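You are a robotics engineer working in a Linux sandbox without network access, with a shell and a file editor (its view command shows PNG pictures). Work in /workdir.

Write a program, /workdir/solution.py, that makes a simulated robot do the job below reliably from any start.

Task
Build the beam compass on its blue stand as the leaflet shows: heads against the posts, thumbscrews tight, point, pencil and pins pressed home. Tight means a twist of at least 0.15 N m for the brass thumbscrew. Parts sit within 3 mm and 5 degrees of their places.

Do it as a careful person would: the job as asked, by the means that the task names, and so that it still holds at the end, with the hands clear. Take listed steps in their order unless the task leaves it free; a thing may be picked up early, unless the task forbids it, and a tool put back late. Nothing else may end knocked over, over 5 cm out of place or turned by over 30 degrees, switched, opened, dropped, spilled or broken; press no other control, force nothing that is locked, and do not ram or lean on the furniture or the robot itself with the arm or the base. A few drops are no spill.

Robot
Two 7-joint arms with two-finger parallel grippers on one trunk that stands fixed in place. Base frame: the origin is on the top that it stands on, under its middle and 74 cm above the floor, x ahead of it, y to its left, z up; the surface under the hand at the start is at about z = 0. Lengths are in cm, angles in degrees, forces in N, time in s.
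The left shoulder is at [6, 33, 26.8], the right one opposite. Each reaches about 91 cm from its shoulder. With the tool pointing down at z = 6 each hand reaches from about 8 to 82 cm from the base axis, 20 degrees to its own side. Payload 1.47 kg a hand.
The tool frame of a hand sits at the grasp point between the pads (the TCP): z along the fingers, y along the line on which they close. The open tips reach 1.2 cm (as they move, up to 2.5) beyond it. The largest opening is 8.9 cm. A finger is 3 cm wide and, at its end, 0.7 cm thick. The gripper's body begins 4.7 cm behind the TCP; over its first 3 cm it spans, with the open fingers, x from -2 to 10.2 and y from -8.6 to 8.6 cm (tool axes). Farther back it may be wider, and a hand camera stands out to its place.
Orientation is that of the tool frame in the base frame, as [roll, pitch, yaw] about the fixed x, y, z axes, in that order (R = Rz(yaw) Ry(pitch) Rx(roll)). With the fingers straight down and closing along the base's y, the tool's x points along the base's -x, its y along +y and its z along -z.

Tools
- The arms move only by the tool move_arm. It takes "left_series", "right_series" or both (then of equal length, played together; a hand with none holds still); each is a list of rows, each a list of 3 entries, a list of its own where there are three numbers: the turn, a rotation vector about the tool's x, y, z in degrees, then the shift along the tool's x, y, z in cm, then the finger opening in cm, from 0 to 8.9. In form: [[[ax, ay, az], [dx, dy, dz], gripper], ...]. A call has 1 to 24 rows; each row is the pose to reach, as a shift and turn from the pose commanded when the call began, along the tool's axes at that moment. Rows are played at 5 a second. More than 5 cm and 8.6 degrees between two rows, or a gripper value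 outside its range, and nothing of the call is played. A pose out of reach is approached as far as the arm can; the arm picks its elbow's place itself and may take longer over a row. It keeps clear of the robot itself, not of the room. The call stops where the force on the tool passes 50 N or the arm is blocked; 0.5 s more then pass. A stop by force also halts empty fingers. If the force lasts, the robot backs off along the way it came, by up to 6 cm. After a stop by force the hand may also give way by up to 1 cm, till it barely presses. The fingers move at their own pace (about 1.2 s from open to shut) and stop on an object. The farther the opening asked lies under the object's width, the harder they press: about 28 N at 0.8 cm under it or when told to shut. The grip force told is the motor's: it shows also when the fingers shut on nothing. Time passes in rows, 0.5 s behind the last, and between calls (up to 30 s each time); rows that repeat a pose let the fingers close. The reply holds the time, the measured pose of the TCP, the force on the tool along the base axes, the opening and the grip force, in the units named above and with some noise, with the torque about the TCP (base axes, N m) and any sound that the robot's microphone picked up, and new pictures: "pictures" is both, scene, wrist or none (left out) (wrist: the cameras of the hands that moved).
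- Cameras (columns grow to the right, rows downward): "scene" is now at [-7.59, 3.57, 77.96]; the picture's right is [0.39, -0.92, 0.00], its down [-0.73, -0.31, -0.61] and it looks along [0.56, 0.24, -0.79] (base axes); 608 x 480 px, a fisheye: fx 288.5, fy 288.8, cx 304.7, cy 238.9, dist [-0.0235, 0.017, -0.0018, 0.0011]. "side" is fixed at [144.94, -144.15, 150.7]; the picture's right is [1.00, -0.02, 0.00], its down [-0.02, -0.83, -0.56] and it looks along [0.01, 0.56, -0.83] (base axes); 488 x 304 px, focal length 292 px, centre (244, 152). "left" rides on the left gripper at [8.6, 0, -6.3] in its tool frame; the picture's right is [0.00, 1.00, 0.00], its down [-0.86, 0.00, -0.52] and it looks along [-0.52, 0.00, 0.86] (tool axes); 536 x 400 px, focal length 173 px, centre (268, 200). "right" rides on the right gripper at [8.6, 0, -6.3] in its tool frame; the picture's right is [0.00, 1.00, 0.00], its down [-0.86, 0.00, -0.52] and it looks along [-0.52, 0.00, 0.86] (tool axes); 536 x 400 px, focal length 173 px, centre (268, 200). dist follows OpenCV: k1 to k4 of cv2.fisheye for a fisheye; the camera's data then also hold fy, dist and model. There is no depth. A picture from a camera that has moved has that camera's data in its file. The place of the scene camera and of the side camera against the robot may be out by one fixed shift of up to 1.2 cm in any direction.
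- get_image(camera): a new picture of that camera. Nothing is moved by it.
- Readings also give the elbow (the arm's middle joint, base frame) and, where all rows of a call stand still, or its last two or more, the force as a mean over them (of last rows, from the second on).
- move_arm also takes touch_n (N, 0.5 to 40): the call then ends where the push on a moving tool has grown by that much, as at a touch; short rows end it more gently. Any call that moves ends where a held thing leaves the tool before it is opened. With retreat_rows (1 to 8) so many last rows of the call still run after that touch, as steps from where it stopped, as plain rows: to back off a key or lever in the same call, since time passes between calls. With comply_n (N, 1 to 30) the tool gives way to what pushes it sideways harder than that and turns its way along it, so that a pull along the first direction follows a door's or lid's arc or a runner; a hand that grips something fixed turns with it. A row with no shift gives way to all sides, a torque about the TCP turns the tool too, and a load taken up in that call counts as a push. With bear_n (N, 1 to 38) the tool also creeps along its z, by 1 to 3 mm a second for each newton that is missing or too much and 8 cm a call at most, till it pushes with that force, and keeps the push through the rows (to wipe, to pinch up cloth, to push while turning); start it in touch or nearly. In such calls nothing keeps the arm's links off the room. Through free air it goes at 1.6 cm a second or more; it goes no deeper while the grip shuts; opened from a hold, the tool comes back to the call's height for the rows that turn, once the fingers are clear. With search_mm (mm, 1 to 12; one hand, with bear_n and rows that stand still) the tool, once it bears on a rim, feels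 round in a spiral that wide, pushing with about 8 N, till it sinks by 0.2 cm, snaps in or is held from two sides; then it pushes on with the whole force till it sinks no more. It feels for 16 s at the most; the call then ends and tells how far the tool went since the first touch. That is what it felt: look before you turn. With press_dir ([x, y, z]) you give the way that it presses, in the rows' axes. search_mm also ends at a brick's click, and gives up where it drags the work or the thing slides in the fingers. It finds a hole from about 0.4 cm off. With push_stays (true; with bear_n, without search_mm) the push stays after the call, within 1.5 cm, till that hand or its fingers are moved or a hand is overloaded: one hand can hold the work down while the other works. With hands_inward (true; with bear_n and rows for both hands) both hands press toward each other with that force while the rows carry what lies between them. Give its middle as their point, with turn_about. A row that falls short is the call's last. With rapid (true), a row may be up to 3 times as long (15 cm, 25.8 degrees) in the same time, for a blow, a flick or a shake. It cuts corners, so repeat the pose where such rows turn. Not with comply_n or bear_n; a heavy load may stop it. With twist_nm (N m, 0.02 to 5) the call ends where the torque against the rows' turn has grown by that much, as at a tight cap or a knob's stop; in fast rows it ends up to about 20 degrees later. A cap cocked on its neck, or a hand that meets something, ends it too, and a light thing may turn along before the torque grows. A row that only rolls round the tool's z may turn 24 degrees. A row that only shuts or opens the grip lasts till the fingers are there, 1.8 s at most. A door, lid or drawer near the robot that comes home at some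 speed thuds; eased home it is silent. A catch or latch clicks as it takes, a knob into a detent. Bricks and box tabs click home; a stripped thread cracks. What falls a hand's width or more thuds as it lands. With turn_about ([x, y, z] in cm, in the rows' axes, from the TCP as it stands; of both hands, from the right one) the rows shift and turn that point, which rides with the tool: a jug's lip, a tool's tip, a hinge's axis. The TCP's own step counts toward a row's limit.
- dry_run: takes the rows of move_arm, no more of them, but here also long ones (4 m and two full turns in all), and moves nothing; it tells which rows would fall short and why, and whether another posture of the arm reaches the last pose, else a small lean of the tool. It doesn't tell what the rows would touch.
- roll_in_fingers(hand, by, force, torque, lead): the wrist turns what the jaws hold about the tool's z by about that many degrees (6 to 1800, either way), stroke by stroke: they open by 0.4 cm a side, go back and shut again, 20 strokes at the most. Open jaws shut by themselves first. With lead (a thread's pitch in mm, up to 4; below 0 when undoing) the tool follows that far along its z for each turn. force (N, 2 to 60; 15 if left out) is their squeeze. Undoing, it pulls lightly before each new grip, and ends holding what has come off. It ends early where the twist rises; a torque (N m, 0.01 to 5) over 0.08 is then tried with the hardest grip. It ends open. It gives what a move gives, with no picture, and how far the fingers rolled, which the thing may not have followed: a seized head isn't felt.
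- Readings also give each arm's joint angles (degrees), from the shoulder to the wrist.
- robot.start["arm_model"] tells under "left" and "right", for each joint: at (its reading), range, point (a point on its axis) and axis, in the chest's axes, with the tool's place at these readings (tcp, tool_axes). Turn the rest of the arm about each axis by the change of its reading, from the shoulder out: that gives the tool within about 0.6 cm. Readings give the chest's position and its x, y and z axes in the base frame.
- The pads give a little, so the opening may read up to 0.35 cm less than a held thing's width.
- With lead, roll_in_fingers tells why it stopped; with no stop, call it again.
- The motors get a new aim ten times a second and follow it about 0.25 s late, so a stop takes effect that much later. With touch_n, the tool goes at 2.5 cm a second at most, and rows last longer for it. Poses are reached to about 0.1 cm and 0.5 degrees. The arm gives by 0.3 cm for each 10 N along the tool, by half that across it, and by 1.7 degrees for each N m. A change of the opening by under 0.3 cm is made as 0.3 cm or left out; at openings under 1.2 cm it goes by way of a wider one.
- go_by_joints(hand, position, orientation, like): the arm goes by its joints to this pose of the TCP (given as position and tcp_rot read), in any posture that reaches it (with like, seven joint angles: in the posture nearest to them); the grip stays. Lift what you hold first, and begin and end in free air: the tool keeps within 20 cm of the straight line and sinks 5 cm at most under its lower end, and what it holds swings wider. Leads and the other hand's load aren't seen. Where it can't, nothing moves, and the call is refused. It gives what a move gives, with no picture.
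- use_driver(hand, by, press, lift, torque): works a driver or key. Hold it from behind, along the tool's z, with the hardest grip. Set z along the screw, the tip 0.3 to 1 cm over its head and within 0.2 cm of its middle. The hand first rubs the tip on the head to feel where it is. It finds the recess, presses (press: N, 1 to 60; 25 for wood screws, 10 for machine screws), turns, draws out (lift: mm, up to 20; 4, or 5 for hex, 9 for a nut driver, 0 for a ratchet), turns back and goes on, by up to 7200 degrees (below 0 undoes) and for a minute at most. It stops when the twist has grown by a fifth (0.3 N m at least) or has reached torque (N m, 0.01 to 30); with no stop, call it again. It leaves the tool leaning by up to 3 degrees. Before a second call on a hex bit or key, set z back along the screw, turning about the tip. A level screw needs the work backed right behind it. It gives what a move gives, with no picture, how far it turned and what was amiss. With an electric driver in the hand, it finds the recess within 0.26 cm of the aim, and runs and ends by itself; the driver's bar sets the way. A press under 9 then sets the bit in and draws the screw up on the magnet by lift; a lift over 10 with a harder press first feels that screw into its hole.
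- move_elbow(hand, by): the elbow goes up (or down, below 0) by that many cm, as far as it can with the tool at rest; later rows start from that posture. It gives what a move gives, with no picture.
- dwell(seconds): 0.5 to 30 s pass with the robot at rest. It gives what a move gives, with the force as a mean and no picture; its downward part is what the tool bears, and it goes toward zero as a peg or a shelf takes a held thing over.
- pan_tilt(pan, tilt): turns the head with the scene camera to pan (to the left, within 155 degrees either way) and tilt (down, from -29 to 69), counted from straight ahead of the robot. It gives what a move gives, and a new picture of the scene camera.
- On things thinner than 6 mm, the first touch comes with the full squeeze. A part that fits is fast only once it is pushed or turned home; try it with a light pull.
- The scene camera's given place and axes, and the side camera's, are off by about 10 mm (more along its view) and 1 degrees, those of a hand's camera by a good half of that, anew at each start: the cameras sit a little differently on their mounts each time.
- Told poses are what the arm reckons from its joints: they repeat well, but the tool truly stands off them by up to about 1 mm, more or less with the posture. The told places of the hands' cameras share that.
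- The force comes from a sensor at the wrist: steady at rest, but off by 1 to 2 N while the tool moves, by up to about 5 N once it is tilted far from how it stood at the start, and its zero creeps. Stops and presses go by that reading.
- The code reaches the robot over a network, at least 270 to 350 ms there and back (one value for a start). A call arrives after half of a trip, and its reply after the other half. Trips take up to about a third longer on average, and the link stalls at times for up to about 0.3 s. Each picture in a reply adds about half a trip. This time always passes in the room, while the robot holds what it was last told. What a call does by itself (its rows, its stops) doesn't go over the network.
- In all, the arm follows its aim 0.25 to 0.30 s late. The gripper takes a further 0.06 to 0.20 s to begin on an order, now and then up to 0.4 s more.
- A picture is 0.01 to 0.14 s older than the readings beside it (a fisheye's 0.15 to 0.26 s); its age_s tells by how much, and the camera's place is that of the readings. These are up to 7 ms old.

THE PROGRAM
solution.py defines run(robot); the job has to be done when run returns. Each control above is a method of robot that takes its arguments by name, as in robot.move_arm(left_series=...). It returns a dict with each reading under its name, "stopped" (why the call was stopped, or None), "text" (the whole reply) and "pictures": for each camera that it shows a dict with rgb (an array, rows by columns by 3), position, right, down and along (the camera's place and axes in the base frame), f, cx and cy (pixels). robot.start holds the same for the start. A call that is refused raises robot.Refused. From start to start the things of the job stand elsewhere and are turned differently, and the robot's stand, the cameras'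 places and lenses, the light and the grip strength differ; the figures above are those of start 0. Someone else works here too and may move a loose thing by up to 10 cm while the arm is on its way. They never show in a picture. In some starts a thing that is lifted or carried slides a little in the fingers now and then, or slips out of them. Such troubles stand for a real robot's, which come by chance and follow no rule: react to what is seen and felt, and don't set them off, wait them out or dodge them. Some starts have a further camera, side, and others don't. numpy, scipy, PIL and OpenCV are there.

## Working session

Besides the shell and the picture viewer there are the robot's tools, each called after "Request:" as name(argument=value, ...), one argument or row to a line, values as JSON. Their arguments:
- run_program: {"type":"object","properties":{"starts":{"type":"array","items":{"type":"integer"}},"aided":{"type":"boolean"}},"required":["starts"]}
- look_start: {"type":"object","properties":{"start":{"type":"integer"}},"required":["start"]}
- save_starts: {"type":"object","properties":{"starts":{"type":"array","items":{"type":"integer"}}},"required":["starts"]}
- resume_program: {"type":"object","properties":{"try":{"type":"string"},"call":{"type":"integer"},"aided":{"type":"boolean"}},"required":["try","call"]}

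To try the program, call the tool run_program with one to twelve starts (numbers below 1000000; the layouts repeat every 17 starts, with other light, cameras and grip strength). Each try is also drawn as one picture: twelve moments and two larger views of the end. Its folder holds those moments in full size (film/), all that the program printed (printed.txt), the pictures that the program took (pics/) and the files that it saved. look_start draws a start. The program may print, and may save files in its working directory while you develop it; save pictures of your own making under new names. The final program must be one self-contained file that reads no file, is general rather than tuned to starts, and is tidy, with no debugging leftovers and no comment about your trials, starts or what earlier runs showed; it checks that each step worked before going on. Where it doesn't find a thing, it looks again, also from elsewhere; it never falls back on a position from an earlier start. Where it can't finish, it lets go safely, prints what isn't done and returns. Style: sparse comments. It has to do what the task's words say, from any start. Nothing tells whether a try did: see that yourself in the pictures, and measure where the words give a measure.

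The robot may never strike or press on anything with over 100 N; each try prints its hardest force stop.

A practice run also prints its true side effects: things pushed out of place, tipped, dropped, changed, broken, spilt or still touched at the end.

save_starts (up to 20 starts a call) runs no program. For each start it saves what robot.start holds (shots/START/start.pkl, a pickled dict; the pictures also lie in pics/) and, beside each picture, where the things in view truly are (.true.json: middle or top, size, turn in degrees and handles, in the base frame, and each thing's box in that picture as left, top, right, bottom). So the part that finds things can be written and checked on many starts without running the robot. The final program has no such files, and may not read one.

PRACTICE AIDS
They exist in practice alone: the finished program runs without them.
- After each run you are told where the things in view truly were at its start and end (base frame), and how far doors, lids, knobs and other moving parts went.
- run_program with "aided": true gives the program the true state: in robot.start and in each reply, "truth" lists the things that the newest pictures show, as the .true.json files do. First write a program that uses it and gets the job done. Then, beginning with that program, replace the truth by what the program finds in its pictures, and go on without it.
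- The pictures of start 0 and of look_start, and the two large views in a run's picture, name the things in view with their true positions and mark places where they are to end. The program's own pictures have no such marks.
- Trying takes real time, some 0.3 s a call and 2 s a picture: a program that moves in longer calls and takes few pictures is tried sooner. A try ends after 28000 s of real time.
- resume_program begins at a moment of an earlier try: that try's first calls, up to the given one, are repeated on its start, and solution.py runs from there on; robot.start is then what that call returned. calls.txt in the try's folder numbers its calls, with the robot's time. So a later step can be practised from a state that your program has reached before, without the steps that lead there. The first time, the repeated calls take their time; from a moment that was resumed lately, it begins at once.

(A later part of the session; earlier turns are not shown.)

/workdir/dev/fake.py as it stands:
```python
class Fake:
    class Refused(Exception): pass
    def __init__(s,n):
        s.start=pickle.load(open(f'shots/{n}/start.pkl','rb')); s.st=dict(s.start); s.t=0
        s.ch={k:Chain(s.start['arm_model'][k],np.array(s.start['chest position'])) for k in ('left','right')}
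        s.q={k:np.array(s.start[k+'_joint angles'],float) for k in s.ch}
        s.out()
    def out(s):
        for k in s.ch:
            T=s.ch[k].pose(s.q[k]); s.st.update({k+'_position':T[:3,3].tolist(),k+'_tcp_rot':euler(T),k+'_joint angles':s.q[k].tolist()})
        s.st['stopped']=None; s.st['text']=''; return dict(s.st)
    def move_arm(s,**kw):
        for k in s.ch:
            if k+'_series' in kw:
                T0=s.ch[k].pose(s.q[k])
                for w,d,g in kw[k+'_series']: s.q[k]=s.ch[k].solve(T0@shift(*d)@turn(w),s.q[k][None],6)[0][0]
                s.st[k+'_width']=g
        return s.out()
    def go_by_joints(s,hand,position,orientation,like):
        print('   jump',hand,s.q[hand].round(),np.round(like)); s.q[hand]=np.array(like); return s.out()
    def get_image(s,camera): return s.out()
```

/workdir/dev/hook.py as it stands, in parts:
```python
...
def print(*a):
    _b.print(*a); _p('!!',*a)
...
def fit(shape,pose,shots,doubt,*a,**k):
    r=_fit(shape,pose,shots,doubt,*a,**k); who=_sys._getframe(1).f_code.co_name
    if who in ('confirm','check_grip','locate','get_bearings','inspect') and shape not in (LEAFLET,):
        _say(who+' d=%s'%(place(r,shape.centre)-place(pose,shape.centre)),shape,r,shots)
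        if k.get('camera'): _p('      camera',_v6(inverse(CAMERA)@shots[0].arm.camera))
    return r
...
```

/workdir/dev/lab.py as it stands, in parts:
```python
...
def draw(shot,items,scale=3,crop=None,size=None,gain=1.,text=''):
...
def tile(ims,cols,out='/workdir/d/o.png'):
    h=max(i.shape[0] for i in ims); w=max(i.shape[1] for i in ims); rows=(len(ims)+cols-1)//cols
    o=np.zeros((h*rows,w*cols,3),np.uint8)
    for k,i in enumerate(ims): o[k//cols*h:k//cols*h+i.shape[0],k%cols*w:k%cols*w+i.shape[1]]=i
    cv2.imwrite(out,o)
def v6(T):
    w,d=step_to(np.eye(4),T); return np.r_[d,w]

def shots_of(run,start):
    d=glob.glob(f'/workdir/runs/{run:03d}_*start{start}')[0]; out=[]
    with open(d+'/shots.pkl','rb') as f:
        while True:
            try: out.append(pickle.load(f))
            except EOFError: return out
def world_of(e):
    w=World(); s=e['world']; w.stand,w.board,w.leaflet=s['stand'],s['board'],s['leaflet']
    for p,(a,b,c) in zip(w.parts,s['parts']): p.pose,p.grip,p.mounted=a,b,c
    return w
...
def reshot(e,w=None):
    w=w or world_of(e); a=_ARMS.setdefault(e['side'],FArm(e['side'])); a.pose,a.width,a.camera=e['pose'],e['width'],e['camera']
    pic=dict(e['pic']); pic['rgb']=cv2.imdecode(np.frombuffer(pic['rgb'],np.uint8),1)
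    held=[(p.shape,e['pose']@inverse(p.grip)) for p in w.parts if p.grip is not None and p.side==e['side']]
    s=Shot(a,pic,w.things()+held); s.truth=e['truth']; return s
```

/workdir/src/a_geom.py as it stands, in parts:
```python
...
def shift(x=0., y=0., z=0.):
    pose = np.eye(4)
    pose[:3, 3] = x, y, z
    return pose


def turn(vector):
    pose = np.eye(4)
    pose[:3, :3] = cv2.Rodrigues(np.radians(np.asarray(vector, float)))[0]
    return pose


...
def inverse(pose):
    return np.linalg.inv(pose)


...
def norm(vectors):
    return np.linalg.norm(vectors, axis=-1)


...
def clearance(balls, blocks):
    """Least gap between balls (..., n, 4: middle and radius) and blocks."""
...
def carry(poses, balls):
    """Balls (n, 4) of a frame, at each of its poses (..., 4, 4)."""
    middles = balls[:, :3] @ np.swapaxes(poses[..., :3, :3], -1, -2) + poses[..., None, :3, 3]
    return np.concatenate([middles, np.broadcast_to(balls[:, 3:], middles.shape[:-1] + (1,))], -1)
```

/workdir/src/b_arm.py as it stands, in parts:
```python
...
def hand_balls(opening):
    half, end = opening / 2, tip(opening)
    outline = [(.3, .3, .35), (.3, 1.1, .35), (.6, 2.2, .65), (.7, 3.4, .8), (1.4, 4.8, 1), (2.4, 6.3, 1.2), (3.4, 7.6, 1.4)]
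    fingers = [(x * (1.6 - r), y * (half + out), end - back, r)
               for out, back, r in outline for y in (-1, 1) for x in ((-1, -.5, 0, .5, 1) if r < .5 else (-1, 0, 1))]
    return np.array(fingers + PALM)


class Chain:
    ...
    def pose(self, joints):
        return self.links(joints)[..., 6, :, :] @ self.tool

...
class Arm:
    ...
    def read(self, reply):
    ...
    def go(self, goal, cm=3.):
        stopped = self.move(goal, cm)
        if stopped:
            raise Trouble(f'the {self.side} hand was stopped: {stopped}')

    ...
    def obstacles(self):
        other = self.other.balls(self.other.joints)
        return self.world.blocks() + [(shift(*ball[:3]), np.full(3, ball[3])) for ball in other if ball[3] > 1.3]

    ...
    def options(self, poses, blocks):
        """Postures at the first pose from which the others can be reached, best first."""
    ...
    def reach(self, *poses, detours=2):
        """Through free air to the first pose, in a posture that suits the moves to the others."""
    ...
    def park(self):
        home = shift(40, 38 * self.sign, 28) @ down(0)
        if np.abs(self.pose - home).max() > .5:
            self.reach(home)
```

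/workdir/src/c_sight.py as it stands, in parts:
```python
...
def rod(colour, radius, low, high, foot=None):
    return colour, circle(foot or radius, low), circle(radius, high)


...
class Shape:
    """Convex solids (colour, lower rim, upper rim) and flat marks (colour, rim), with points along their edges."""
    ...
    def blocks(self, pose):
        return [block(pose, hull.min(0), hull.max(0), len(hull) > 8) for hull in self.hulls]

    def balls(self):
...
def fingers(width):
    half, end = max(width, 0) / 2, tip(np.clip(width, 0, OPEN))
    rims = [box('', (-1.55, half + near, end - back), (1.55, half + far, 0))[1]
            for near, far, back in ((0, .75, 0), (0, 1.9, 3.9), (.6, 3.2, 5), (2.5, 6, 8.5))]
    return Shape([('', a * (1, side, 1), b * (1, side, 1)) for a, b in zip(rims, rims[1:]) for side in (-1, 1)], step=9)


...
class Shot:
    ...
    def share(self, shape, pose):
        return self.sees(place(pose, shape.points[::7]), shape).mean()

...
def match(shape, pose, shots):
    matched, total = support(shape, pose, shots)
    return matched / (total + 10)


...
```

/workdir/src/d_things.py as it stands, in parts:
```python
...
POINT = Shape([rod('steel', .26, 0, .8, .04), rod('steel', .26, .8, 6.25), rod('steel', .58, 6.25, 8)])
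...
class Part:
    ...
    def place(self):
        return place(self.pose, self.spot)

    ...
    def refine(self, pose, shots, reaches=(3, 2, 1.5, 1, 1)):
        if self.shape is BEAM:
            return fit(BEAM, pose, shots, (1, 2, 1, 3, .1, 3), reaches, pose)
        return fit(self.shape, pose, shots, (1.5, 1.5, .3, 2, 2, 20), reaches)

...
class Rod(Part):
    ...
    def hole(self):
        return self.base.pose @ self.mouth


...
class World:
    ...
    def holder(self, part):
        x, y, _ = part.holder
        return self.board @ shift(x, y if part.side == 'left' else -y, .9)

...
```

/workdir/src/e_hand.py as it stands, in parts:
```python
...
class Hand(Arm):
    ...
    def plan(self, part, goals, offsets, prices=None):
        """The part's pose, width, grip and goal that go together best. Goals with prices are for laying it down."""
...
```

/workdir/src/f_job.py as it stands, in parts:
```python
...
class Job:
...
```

View /workdir/runs/031_start5/film.png

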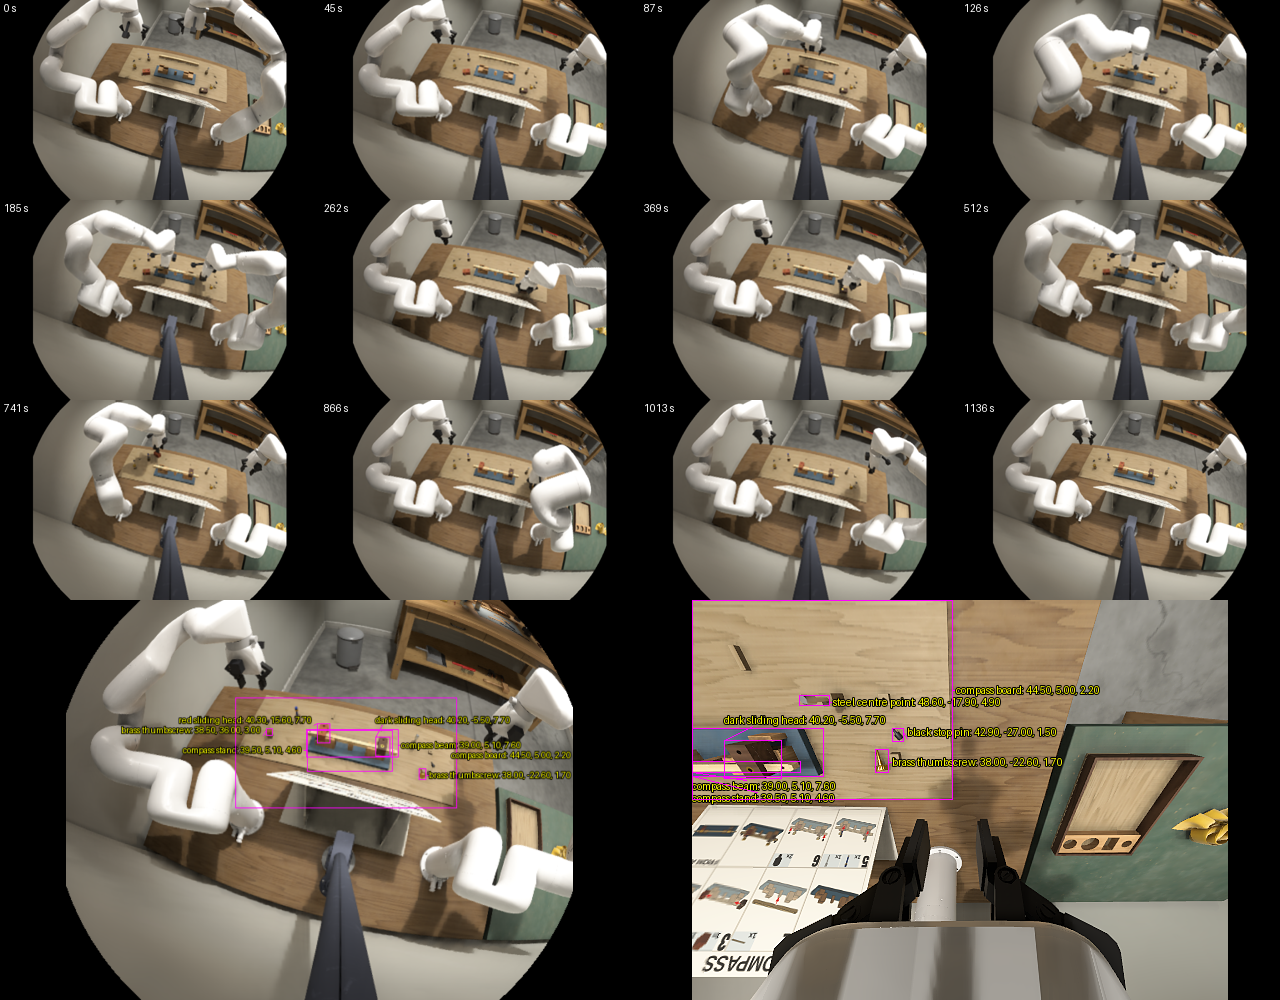

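```bash
cd /workdir && cat > /tmp/a.py <<'E'
exec(open('/workdir/dev/lab.py').read()); exec(open('dev/fake.py').read())
L=shots_of(31,5)
e=L[93]; w=world_of(e); p=w.parts[3]
print(v6(w.board))
for back in (0,.3,.6,1):
    T=e['pose']@shift(z=6-back)
    c=[clearance(carry(T,hand_balls(3.6)),[b]) for b in w.blocks([p])]
    k=np.argsort(c)[:3]; print(T[:3,3],[(round(float(c[i]),2),w.blocks([p])[i][0][:3,3]) for i in k])
    F=fingers(3.6); pts=place(T,F.corners); print(pts[np.argsort(pts[:,2])[:8]])
# no free way
r=Fake(5); job=Job(r); w=job.world; e=L[86]; W=world_of(e); w.__dict__.update(W.__dict__)
for h in job.hands.values(): h.park()
h=job.hands['right']; r.q['right']=e['joints']; h.read(r.out()); p=w.parts[3]
goals=[p.hole@shift(z=-p.entry)@turn(Z*s) for s in range(0,360,30)]
pl=h.plan(p,goals,[(p.entry+5)*Z]); print(v6(pl[2]),(pl[3]@pl[2]))
h.part=p;p.grip=pl[2];h.load=carry(inverse(p.grip),p.shape.balls());h.opening=0.
h.go(shift(z=7)@h.pose); print(h.joints)
at=pl[3]@pl[2]
J,c=h.options((shift(z=5.6)@at,at,at@shift(z=-5)),h.obstacles()); print(J[:8],c[:8])
try: h.reach(shift(z=5.6)@at,at,at@shift(z=-5))
except Trouble as t: print(t,h.pose[:3,3])
E
python3 /tmp/a.py
```

```text
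[38.89  5.04  0.05 -0.03  0.   -0.  ]
[ 36.24 -22.88   4.58] [(0.08, array([ 38.39, -25.96,   1.76])), (0.8, array([44.39,  5.04,  0.5 ])), (1.76, array([ 7. ,  0. , -4.5]))]
[[ 36.57 -20.26   1.74]
 [ 36.69 -21.     1.74]
 [ 37.27 -24.56   1.77]
 [ 37.39 -25.3    1.77]
 [ 33.64 -20.74   2.65]
 [ 33.77 -21.48   2.65]
 [ 34.35 -25.03   2.68]
 [ 34.47 -25.77   2.68]]
[ 36.32 -22.87   4.86] [(0.02, array([ 38.39, -25.96,   1.76])), (1.09, array([44.39,  5.04,  0.5 ])), (2.05, array([ 7. ,  0. , -4.5]))]
[[ 36.66 -20.25   2.02]
 [ 36.78 -20.99   2.03]
 [ 37.36 -24.54   2.05]
 [ 37.48 -25.28   2.06]
 [ 33.73 -20.72   2.93]
 [ 33.85 -21.46   2.94]
 [ 34.44 -25.01   2.96]
 [ 34.56 -25.75   2.97]]
[ 36.41 -22.85   5.15] [(-0.0, array([ 38.39, -25.96,   1.76])), (1.38, array([44.39,  5.04,  0.5 ])), (2.34, array([ 7. ,  0. , -4.5]))]
[[ 36.74 -20.23   2.31]
 [ 36.86 -20.97   2.31]
 [ 37.45 -24.52   2.34]
 [ 37.57 -25.26   2.34]
 [ 33.82 -20.71   3.22]
 [ 33.94 -21.45   3.23]
 [ 34.52 -25.     3.25]
 [ 34.64 -25.74   3.26]]
[ 36.52 -22.83   5.53] [(0.25, array([ 38.39, -25.96,   1.76])), (1.76, array([44.39,  5.04,  0.5 ])), (2.72, array([ 7. ,  0. , -4.5]))]
[[ 36.86 -20.21   2.69]
 [ 36.98 -20.95   2.7 ]
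 [ 37.56 -24.5    2.72]
 [ 37.68 -25.24   2.73]
 [ 33.93 -20.68   3.6 ]
 [ 34.05 -21.42   3.61]
 [ 34.64 -24.98   3.63]
 [ 34.76 -25.72   3.64]]
   jump left [  66.  -43.  -42.  125.  -27.   90. -147.] [ 79. -67. -53. 129. -48. 101.  39.]
   jump right [  31.   10.   10.   83.   -2.   87. -139.] [ 79. -67. -53. 129. -48. 101.  39.]
[  1.89   0.     4.55  -0.   -90.    -0.  ] [[ 0.01  0.51 -0.86 40.77]
 [-0.    0.86  0.51 -6.26]
 [ 1.   -0.    0.01 13.36]
 [ 0.    0.    0.    1.  ]]
[112.23  37.01 -99.2  139.04  36.45  73.24 156.48]
[[ 141.39  -85.45 -103.21   92.79    2.91   96.34 -103.34]
 [ 140.77  -88.3  -101.02   92.81    0.36   96.26 -101.04]
 [ 142.45  -81.49 -106.36   92.71    6.49   96.66 -106.57]
 [ 144.57  -75.56 -111.46   92.49   11.95   97.63 -111.46]
 [ 140.43  -90.2   -99.59   92.8    -1.34   96.27  -99.51]
 [ 145.86  -72.69 -114.16   92.33   14.64   98.33 -113.87]
 [ 146.8   -70.86 -116.     92.21   16.39   98.85 -115.43]
 [ 148.94  -67.21 -119.94   91.93   19.91  100.1  -118.56]] [ 7.31  7.5   7.59  8.14  8.32  8.79  9.46 11.56]
   jump right [112.  37. -99. 139.  36.  73. 156.] [ 141.  -85. -103.   93.    3.   96. -103.]
```

```bash
cd /workdir && cat > /tmp/a.py <<'E'
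exec(open('/workdir/dev/lab.py').read())
L=shots_of(31,2)
ims=[]
for n,k,nm in ((140,6,'pencil'),(141,6,'pencil'),(143,6,'pencil'),(146,6,'pencil'),(149,6,'pencil'),(119,5,'steel'),(120,5,'steel'),(124,5,'steel'),(135,5,'steel'),(138,5,'steel')):
    e=L[n]; w=world_of(e); s=reshot(e,w); p=w.parts[k]
    t=[t for t in e['truth'] if nm in t['name']][0]
    T=shift(*t['centre'])@shift(z=-4)
    ims.append(draw(s,[(p.shape,T)],4,size=(70,110),text=str(n)))
    print(n,t)
tile(ims,5)
E
python3 /tmp/a.py
```

```text
140 {'name': 'blue pencil stub', 'centre': [48.6, 28.1, 4.9], 'size': [1.2, 1.2, 8.0], 'yaw': 90.0, 'tilt': 1, 'foot_top_z': [0.9, 8.9]}
141 {'name': 'blue pencil stub', 'centre': [48.6, 28.1, 4.9], 'size': [1.2, 1.2, 8.0], 'yaw': 90.0, 'tilt': 1, 'foot_top_z': [0.9, 8.9]}
143 {'name': 'blue pencil stub', 'centre': [48.6, 28.1, 4.9], 'size': [1.2, 1.2, 8.0], 'yaw': 90.0, 'tilt': 1, 'foot_top_z': [0.9, 8.9]}
146 {'name': 'blue pencil stub', 'centre': [41.7, 15.8, 15.1], 'size': [1.2, 1.2, 8.0], 'yaw': 22.0, 'tilt': 1, 'foot_top_z': [11.1, 19.1]}
149 {'name': 'blue pencil stub', 'centre': [41.6, 15.8, 7.3], 'size': [1.2, 1.2, 8.0], 'yaw': 17.0, 'tilt': 2, 'foot_top_z': [3.2, 11.3]}
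119 {'name': 'steel centre point', 'centre': [48.6, -17.9, 4.9], 'size': [1.2, 1.2, 8.0], 'yaw': 90.0, 'tilt': 1, 'foot_top_z': [0.9, 8.9]}
120 {'name': 'steel centre point', 'centre': [48.6, -17.9, 4.9], 'size': [1.2, 1.2, 8.0], 'yaw': 90.0, 'tilt': 1, 'foot_top_z': [0.9, 8.9]}
124 {'name': 'steel centre point', 'centre': [41.7, -8.7, 18.2], 'size': [1.2, 1.2, 8.0], 'yaw': 140.0, 'tilt': 0, 'foot_top_z': [14.2, 22.2]}
135 {'name': 'steel centre point', 'centre': [41.7, -5.7, 14.9], 'size': [1.2, 1.2, 8.0], 'yaw': -153.0, 'tilt': 1, 'foot_top_z': [10.9, 18.9]}
138 {'name': 'steel centre point', 'centre': [41.6, -5.7, 7.3], 'size': [1.2, 1.2, 8.0], 'yaw': -153.0, 'tilt': 2, 'foot_top_z': [3.2, 11.3]}
```

View /workdir/d/o.png

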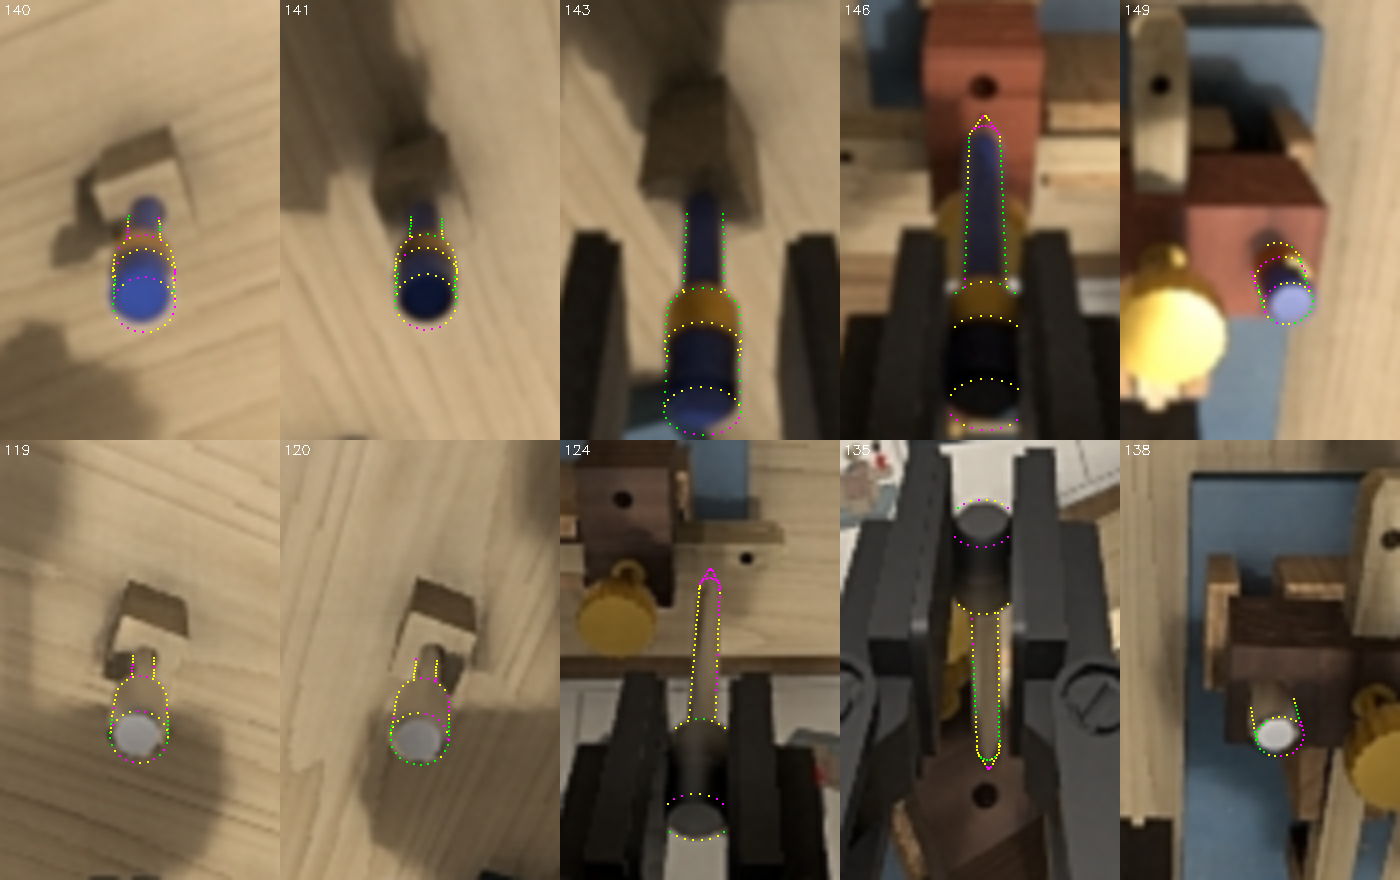

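```bash
cd /workdir && cat > /tmp/a.py <<'E'
exec(open('/workdir/dev/lab.py').read())
L=shots_of(31,2)
def truthT(e,nm):
    t=[t for t in e['truth'] if nm in t['name']][0]; return shift(*t['centre'])@shift(z=-4)
def test(shape,k,nm,groups):
    out=[]
    for g in groups:
        S=[]
        for n in g:
            w=world_of(L[n]); w.parts[k].shape=shape; S.append(reshot(L[n],w))
        T=truthT(L[g[0]],nm); F=fit(shape,T,S,(1.5,1.5,.3,2,2,20),(3,2,1.5,1,1)) if len(g)>1 else fit(shape,T,S,(.5,.5,.01,1,1,5))
        out.append([*(place(F,4*Z)-place(T,4*Z)),match(shape,F,S)])
    return np.array(out)
for top,ch,r in ((8,0,.54),(7.9,.1,.54),(7.8,0.1,.54),(7.7,.1,.54),(7.8,.2,.54),(8,.2,.54),(8,.3,.54),(7.8,0,.5)):
    sh=Shape([rod('wood', .35, 0, 1, .04), rod('pencil', .35, 1, 6.2), rod('brass', .59, 6.2, 6.9), rod('pencil', r, 6.9, top-ch)]+([rod('pencil',r-min(ch,.15),top-ch,top,r)] if ch else []))
    o=test(sh,6,'pencil',[(140,141),(142,),(143,),(146,),(147,148),(149,150)]); print(top,ch,r,'m',o[:,3],'z',o[:,2],'xy',norm(o[:,:2]))
for top,ch,r in ((8,0,.58),(8,.1,.58),(7.9,.1,.58),(8,.15,.58),(7.9,.15,.6),(8,.15,.55),(7.9,0,.5)):
    sh=Shape([rod('steel', .26, 0, .8, .04), rod('steel', .26, .8, 6.25), rod('steel', r, 6.25, top-ch)]+([rod('steel',r-ch,top-ch,top,r)] if ch else []))
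    o=test(sh,5,'steel',[(119,120),(121,),(122,),(124,),(135,),(136,137),(138,139)]); print(top,ch,r,'m',o[:,3],'z',o[:,2],'xy',norm(o[:,:2]))
# empty-holder scores
for st in (0,2,5):
    L=shots_of(31,st); rows=[]
    for n,e in enumerate(L):
        if e['side']!='right' or e['world']['board'] is None: continue
        w=world_of(e); p=w.parts[5]; t=[t for t in e['truth'] if 'steel' in t['name']]
        inh=bool(t) and norm(np.array(t[0]['centre'])-place(w.holder(p),4*Z))<.5
        s=reshot(e,w)
        if s.share(POINT,w.holder(p))>.35 and 'look' in e['tag']:
            rows.append((n,int(inh),round(match(POINT,p.refine(w.holder(p),[s]),[s]),2)))
    print(st,[(a,b,float(c)) for a,b,c in rows])
E
python3 /tmp/a.py
```

```text
8 0 0.54 m [0.43 0.49 0.52 0.41 0.32 0.37] z [-0.26 -0.   -0.   -0.   -0.04 -0.25] xy [0.04 0.14 0.03 0.06 0.04 0.2 ]
7.9 0.1 0.54 m [0.47 0.53 0.53 0.38 0.37 0.41] z [-0.09 -0.   -0.   -0.    0.12 -0.09] xy [0.03 0.01 0.04 0.06 0.06 0.2 ]
7.8 0.1 0.54 m [0.47 0.51 0.48 0.37 0.34 0.39] z [-0.01  0.   -0.   -0.   -0.02  0.  ] xy [0.03 0.06 0.15 0.19 0.11 0.19]
7.7 0.1 0.54 m [0.44 0.47 0.44 0.34 0.33 0.4 ] z [ 0.08  0.   -0.   -0.    0.05 -0.07] xy [0.04 0.14 0.04 0.06 0.13 0.26]
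7.8 0.2 0.54 m [0.42 0.45 0.43 0.35 0.32 0.38] z [ 0.08  0.   -0.   -0.    0.04 -0.07] xy [0.03 0.14 0.04 0.05 0.14 0.26]
8 0.2 0.54 m [0.44 0.51 0.52 0.37 0.35 0.39] z [-0.09 -0.   -0.   -0.    0.12 -0.09] xy [0.04 0.01 0.03 0.05 0.06 0.2 ]
8 0.3 0.54 m [0.44 0.48 0.51 0.37 0.32 0.37] z [-0.01  0.   -0.   -0.   -0.02 -0.01] xy [0.03 0.02 0.03 0.05 0.09 0.18]
7.8 0 0.5 m [0.39 0.5  0.52 0.43 0.31 0.37] z [ 0.01  0.    0.   -0.   -0.   -0.13] xy [0.03 0.03 0.04 0.05 0.08 0.22]
8 0 0.58 m [0.31 0.26 0.24 0.16 0.24 0.43 0.34] z [-0.18 -0.   -0.   -0.   -0.   -0.01  0.07] xy [0.03 0.14 0.11 0.02 0.03 0.18 0.29]
8 0.1 0.58 m [0.39 0.34 0.29 0.18 0.22 0.44 0.43] z [-0.11 -0.   -0.    0.    0.   -0.03  0.01] xy [0.03 0.09 0.01 0.04 0.03 0.12 0.18]
7.9 0.1 0.58 m [0.38 0.35 0.3  0.17 0.22 0.44 0.39] z [-0.01 -0.    0.   -0.   -0.   -0.18  0.07] xy [0.04 0.09 0.12 0.01 0.14 0.1  0.15]
8 0.15 0.58 m [0.39 0.34 0.29 0.18 0.22 0.4  0.42] z [-0.08 -0.   -0.    0.   -0.    0.   -0.  ] xy [0.03 0.09 0.05 0.04 0.08 0.1  0.13]
7.9 0.15 0.6 m [0.39 0.34 0.27 0.18 0.22 0.39 0.42] z [-0.01 -0.    0.    0.   -0.    0.02  0.05] xy [0.02 0.09 0.15 0.07 0.16 0.09 0.13]
8 0.15 0.55 m [0.4  0.36 0.28 0.17 0.22 0.45 0.4 ] z [ 0.08  0.    0.   -0.   -0.   -0.17 -0.08] xy [0.08 0.07 0.09 0.04 0.12 0.09 0.05]
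7.9 0 0.5 m [0.31 0.26 0.23 0.16 0.23 0.4  0.37] z [ 0.14  0.    0.    0.   -0.   -0.05  0.14] xy [0.1  0.05 0.19 0.17 0.13 0.07 0.18]
0 [(7, 1, 0.25), (8, 1, 0.27), (9, 1, 0.08), (11, 1, 0.16), (13, 1, 0.21)]
2 [(7, 1, 0.18), (8, 1, 0.14), (9, 1, 0.19), (11, 1, 0.14), (13, 1, 0.12), (43, 1, 0.36), (44, 1, 0.29), (45, 1, 0.3), (46, 1, 0.43), (47, 1, 0.29), (55, 1, 0.33), (56, 1, 0.31), (57, 1, 0.31), (58, 1, 0.38), (66, 1, 0.37), (67, 1, 0.28), (68, 1, 0.29), (88, 1, 0.35), (119, 1, 0.29), (120, 1, 0.29), (125, 0, 0.13), (127, 0, 0.1), (128, 0, 0.07), (129, 0, 0.08), (130, 0, 0.06), (152, 0, 0.04)]
5 [(7, 1, 0.22), (8, 1, 0.19), (9, 1, 0.14), (11, 1, 0.12), (13, 1, 0.05), (29, 1, 0.34), (30, 1, 0.29), (31, 1, 0.28), (39, 1, 0.36), (40, 1, 0.3), (41, 1, 0.28), (49, 1, 0.39), (50, 1, 0.3), (51, 1, 0.28), (59, 1, 0.35), (60, 1, 0.32), (84, 1, 0.33), (87, 1, 0.34), (89, 1, 0.28), (90, 1, 0.35), (92, 1, 0.34), (94, 1, 0.39), (96, 1, 0.27), (98, 1, 0.33), (100, 1, 0.37), (102, 1, 0.29), (104, 1, 0.31), (106, 1, 0.35), (108, 1, 0.27), (110, 1, 0.33), (112, 1, 0.38), (114, 1, 0.28), (116, 1, 0.33), (118, 1, 0.37), (120, 1, 0.28), (122, 1, 0.33)]
```

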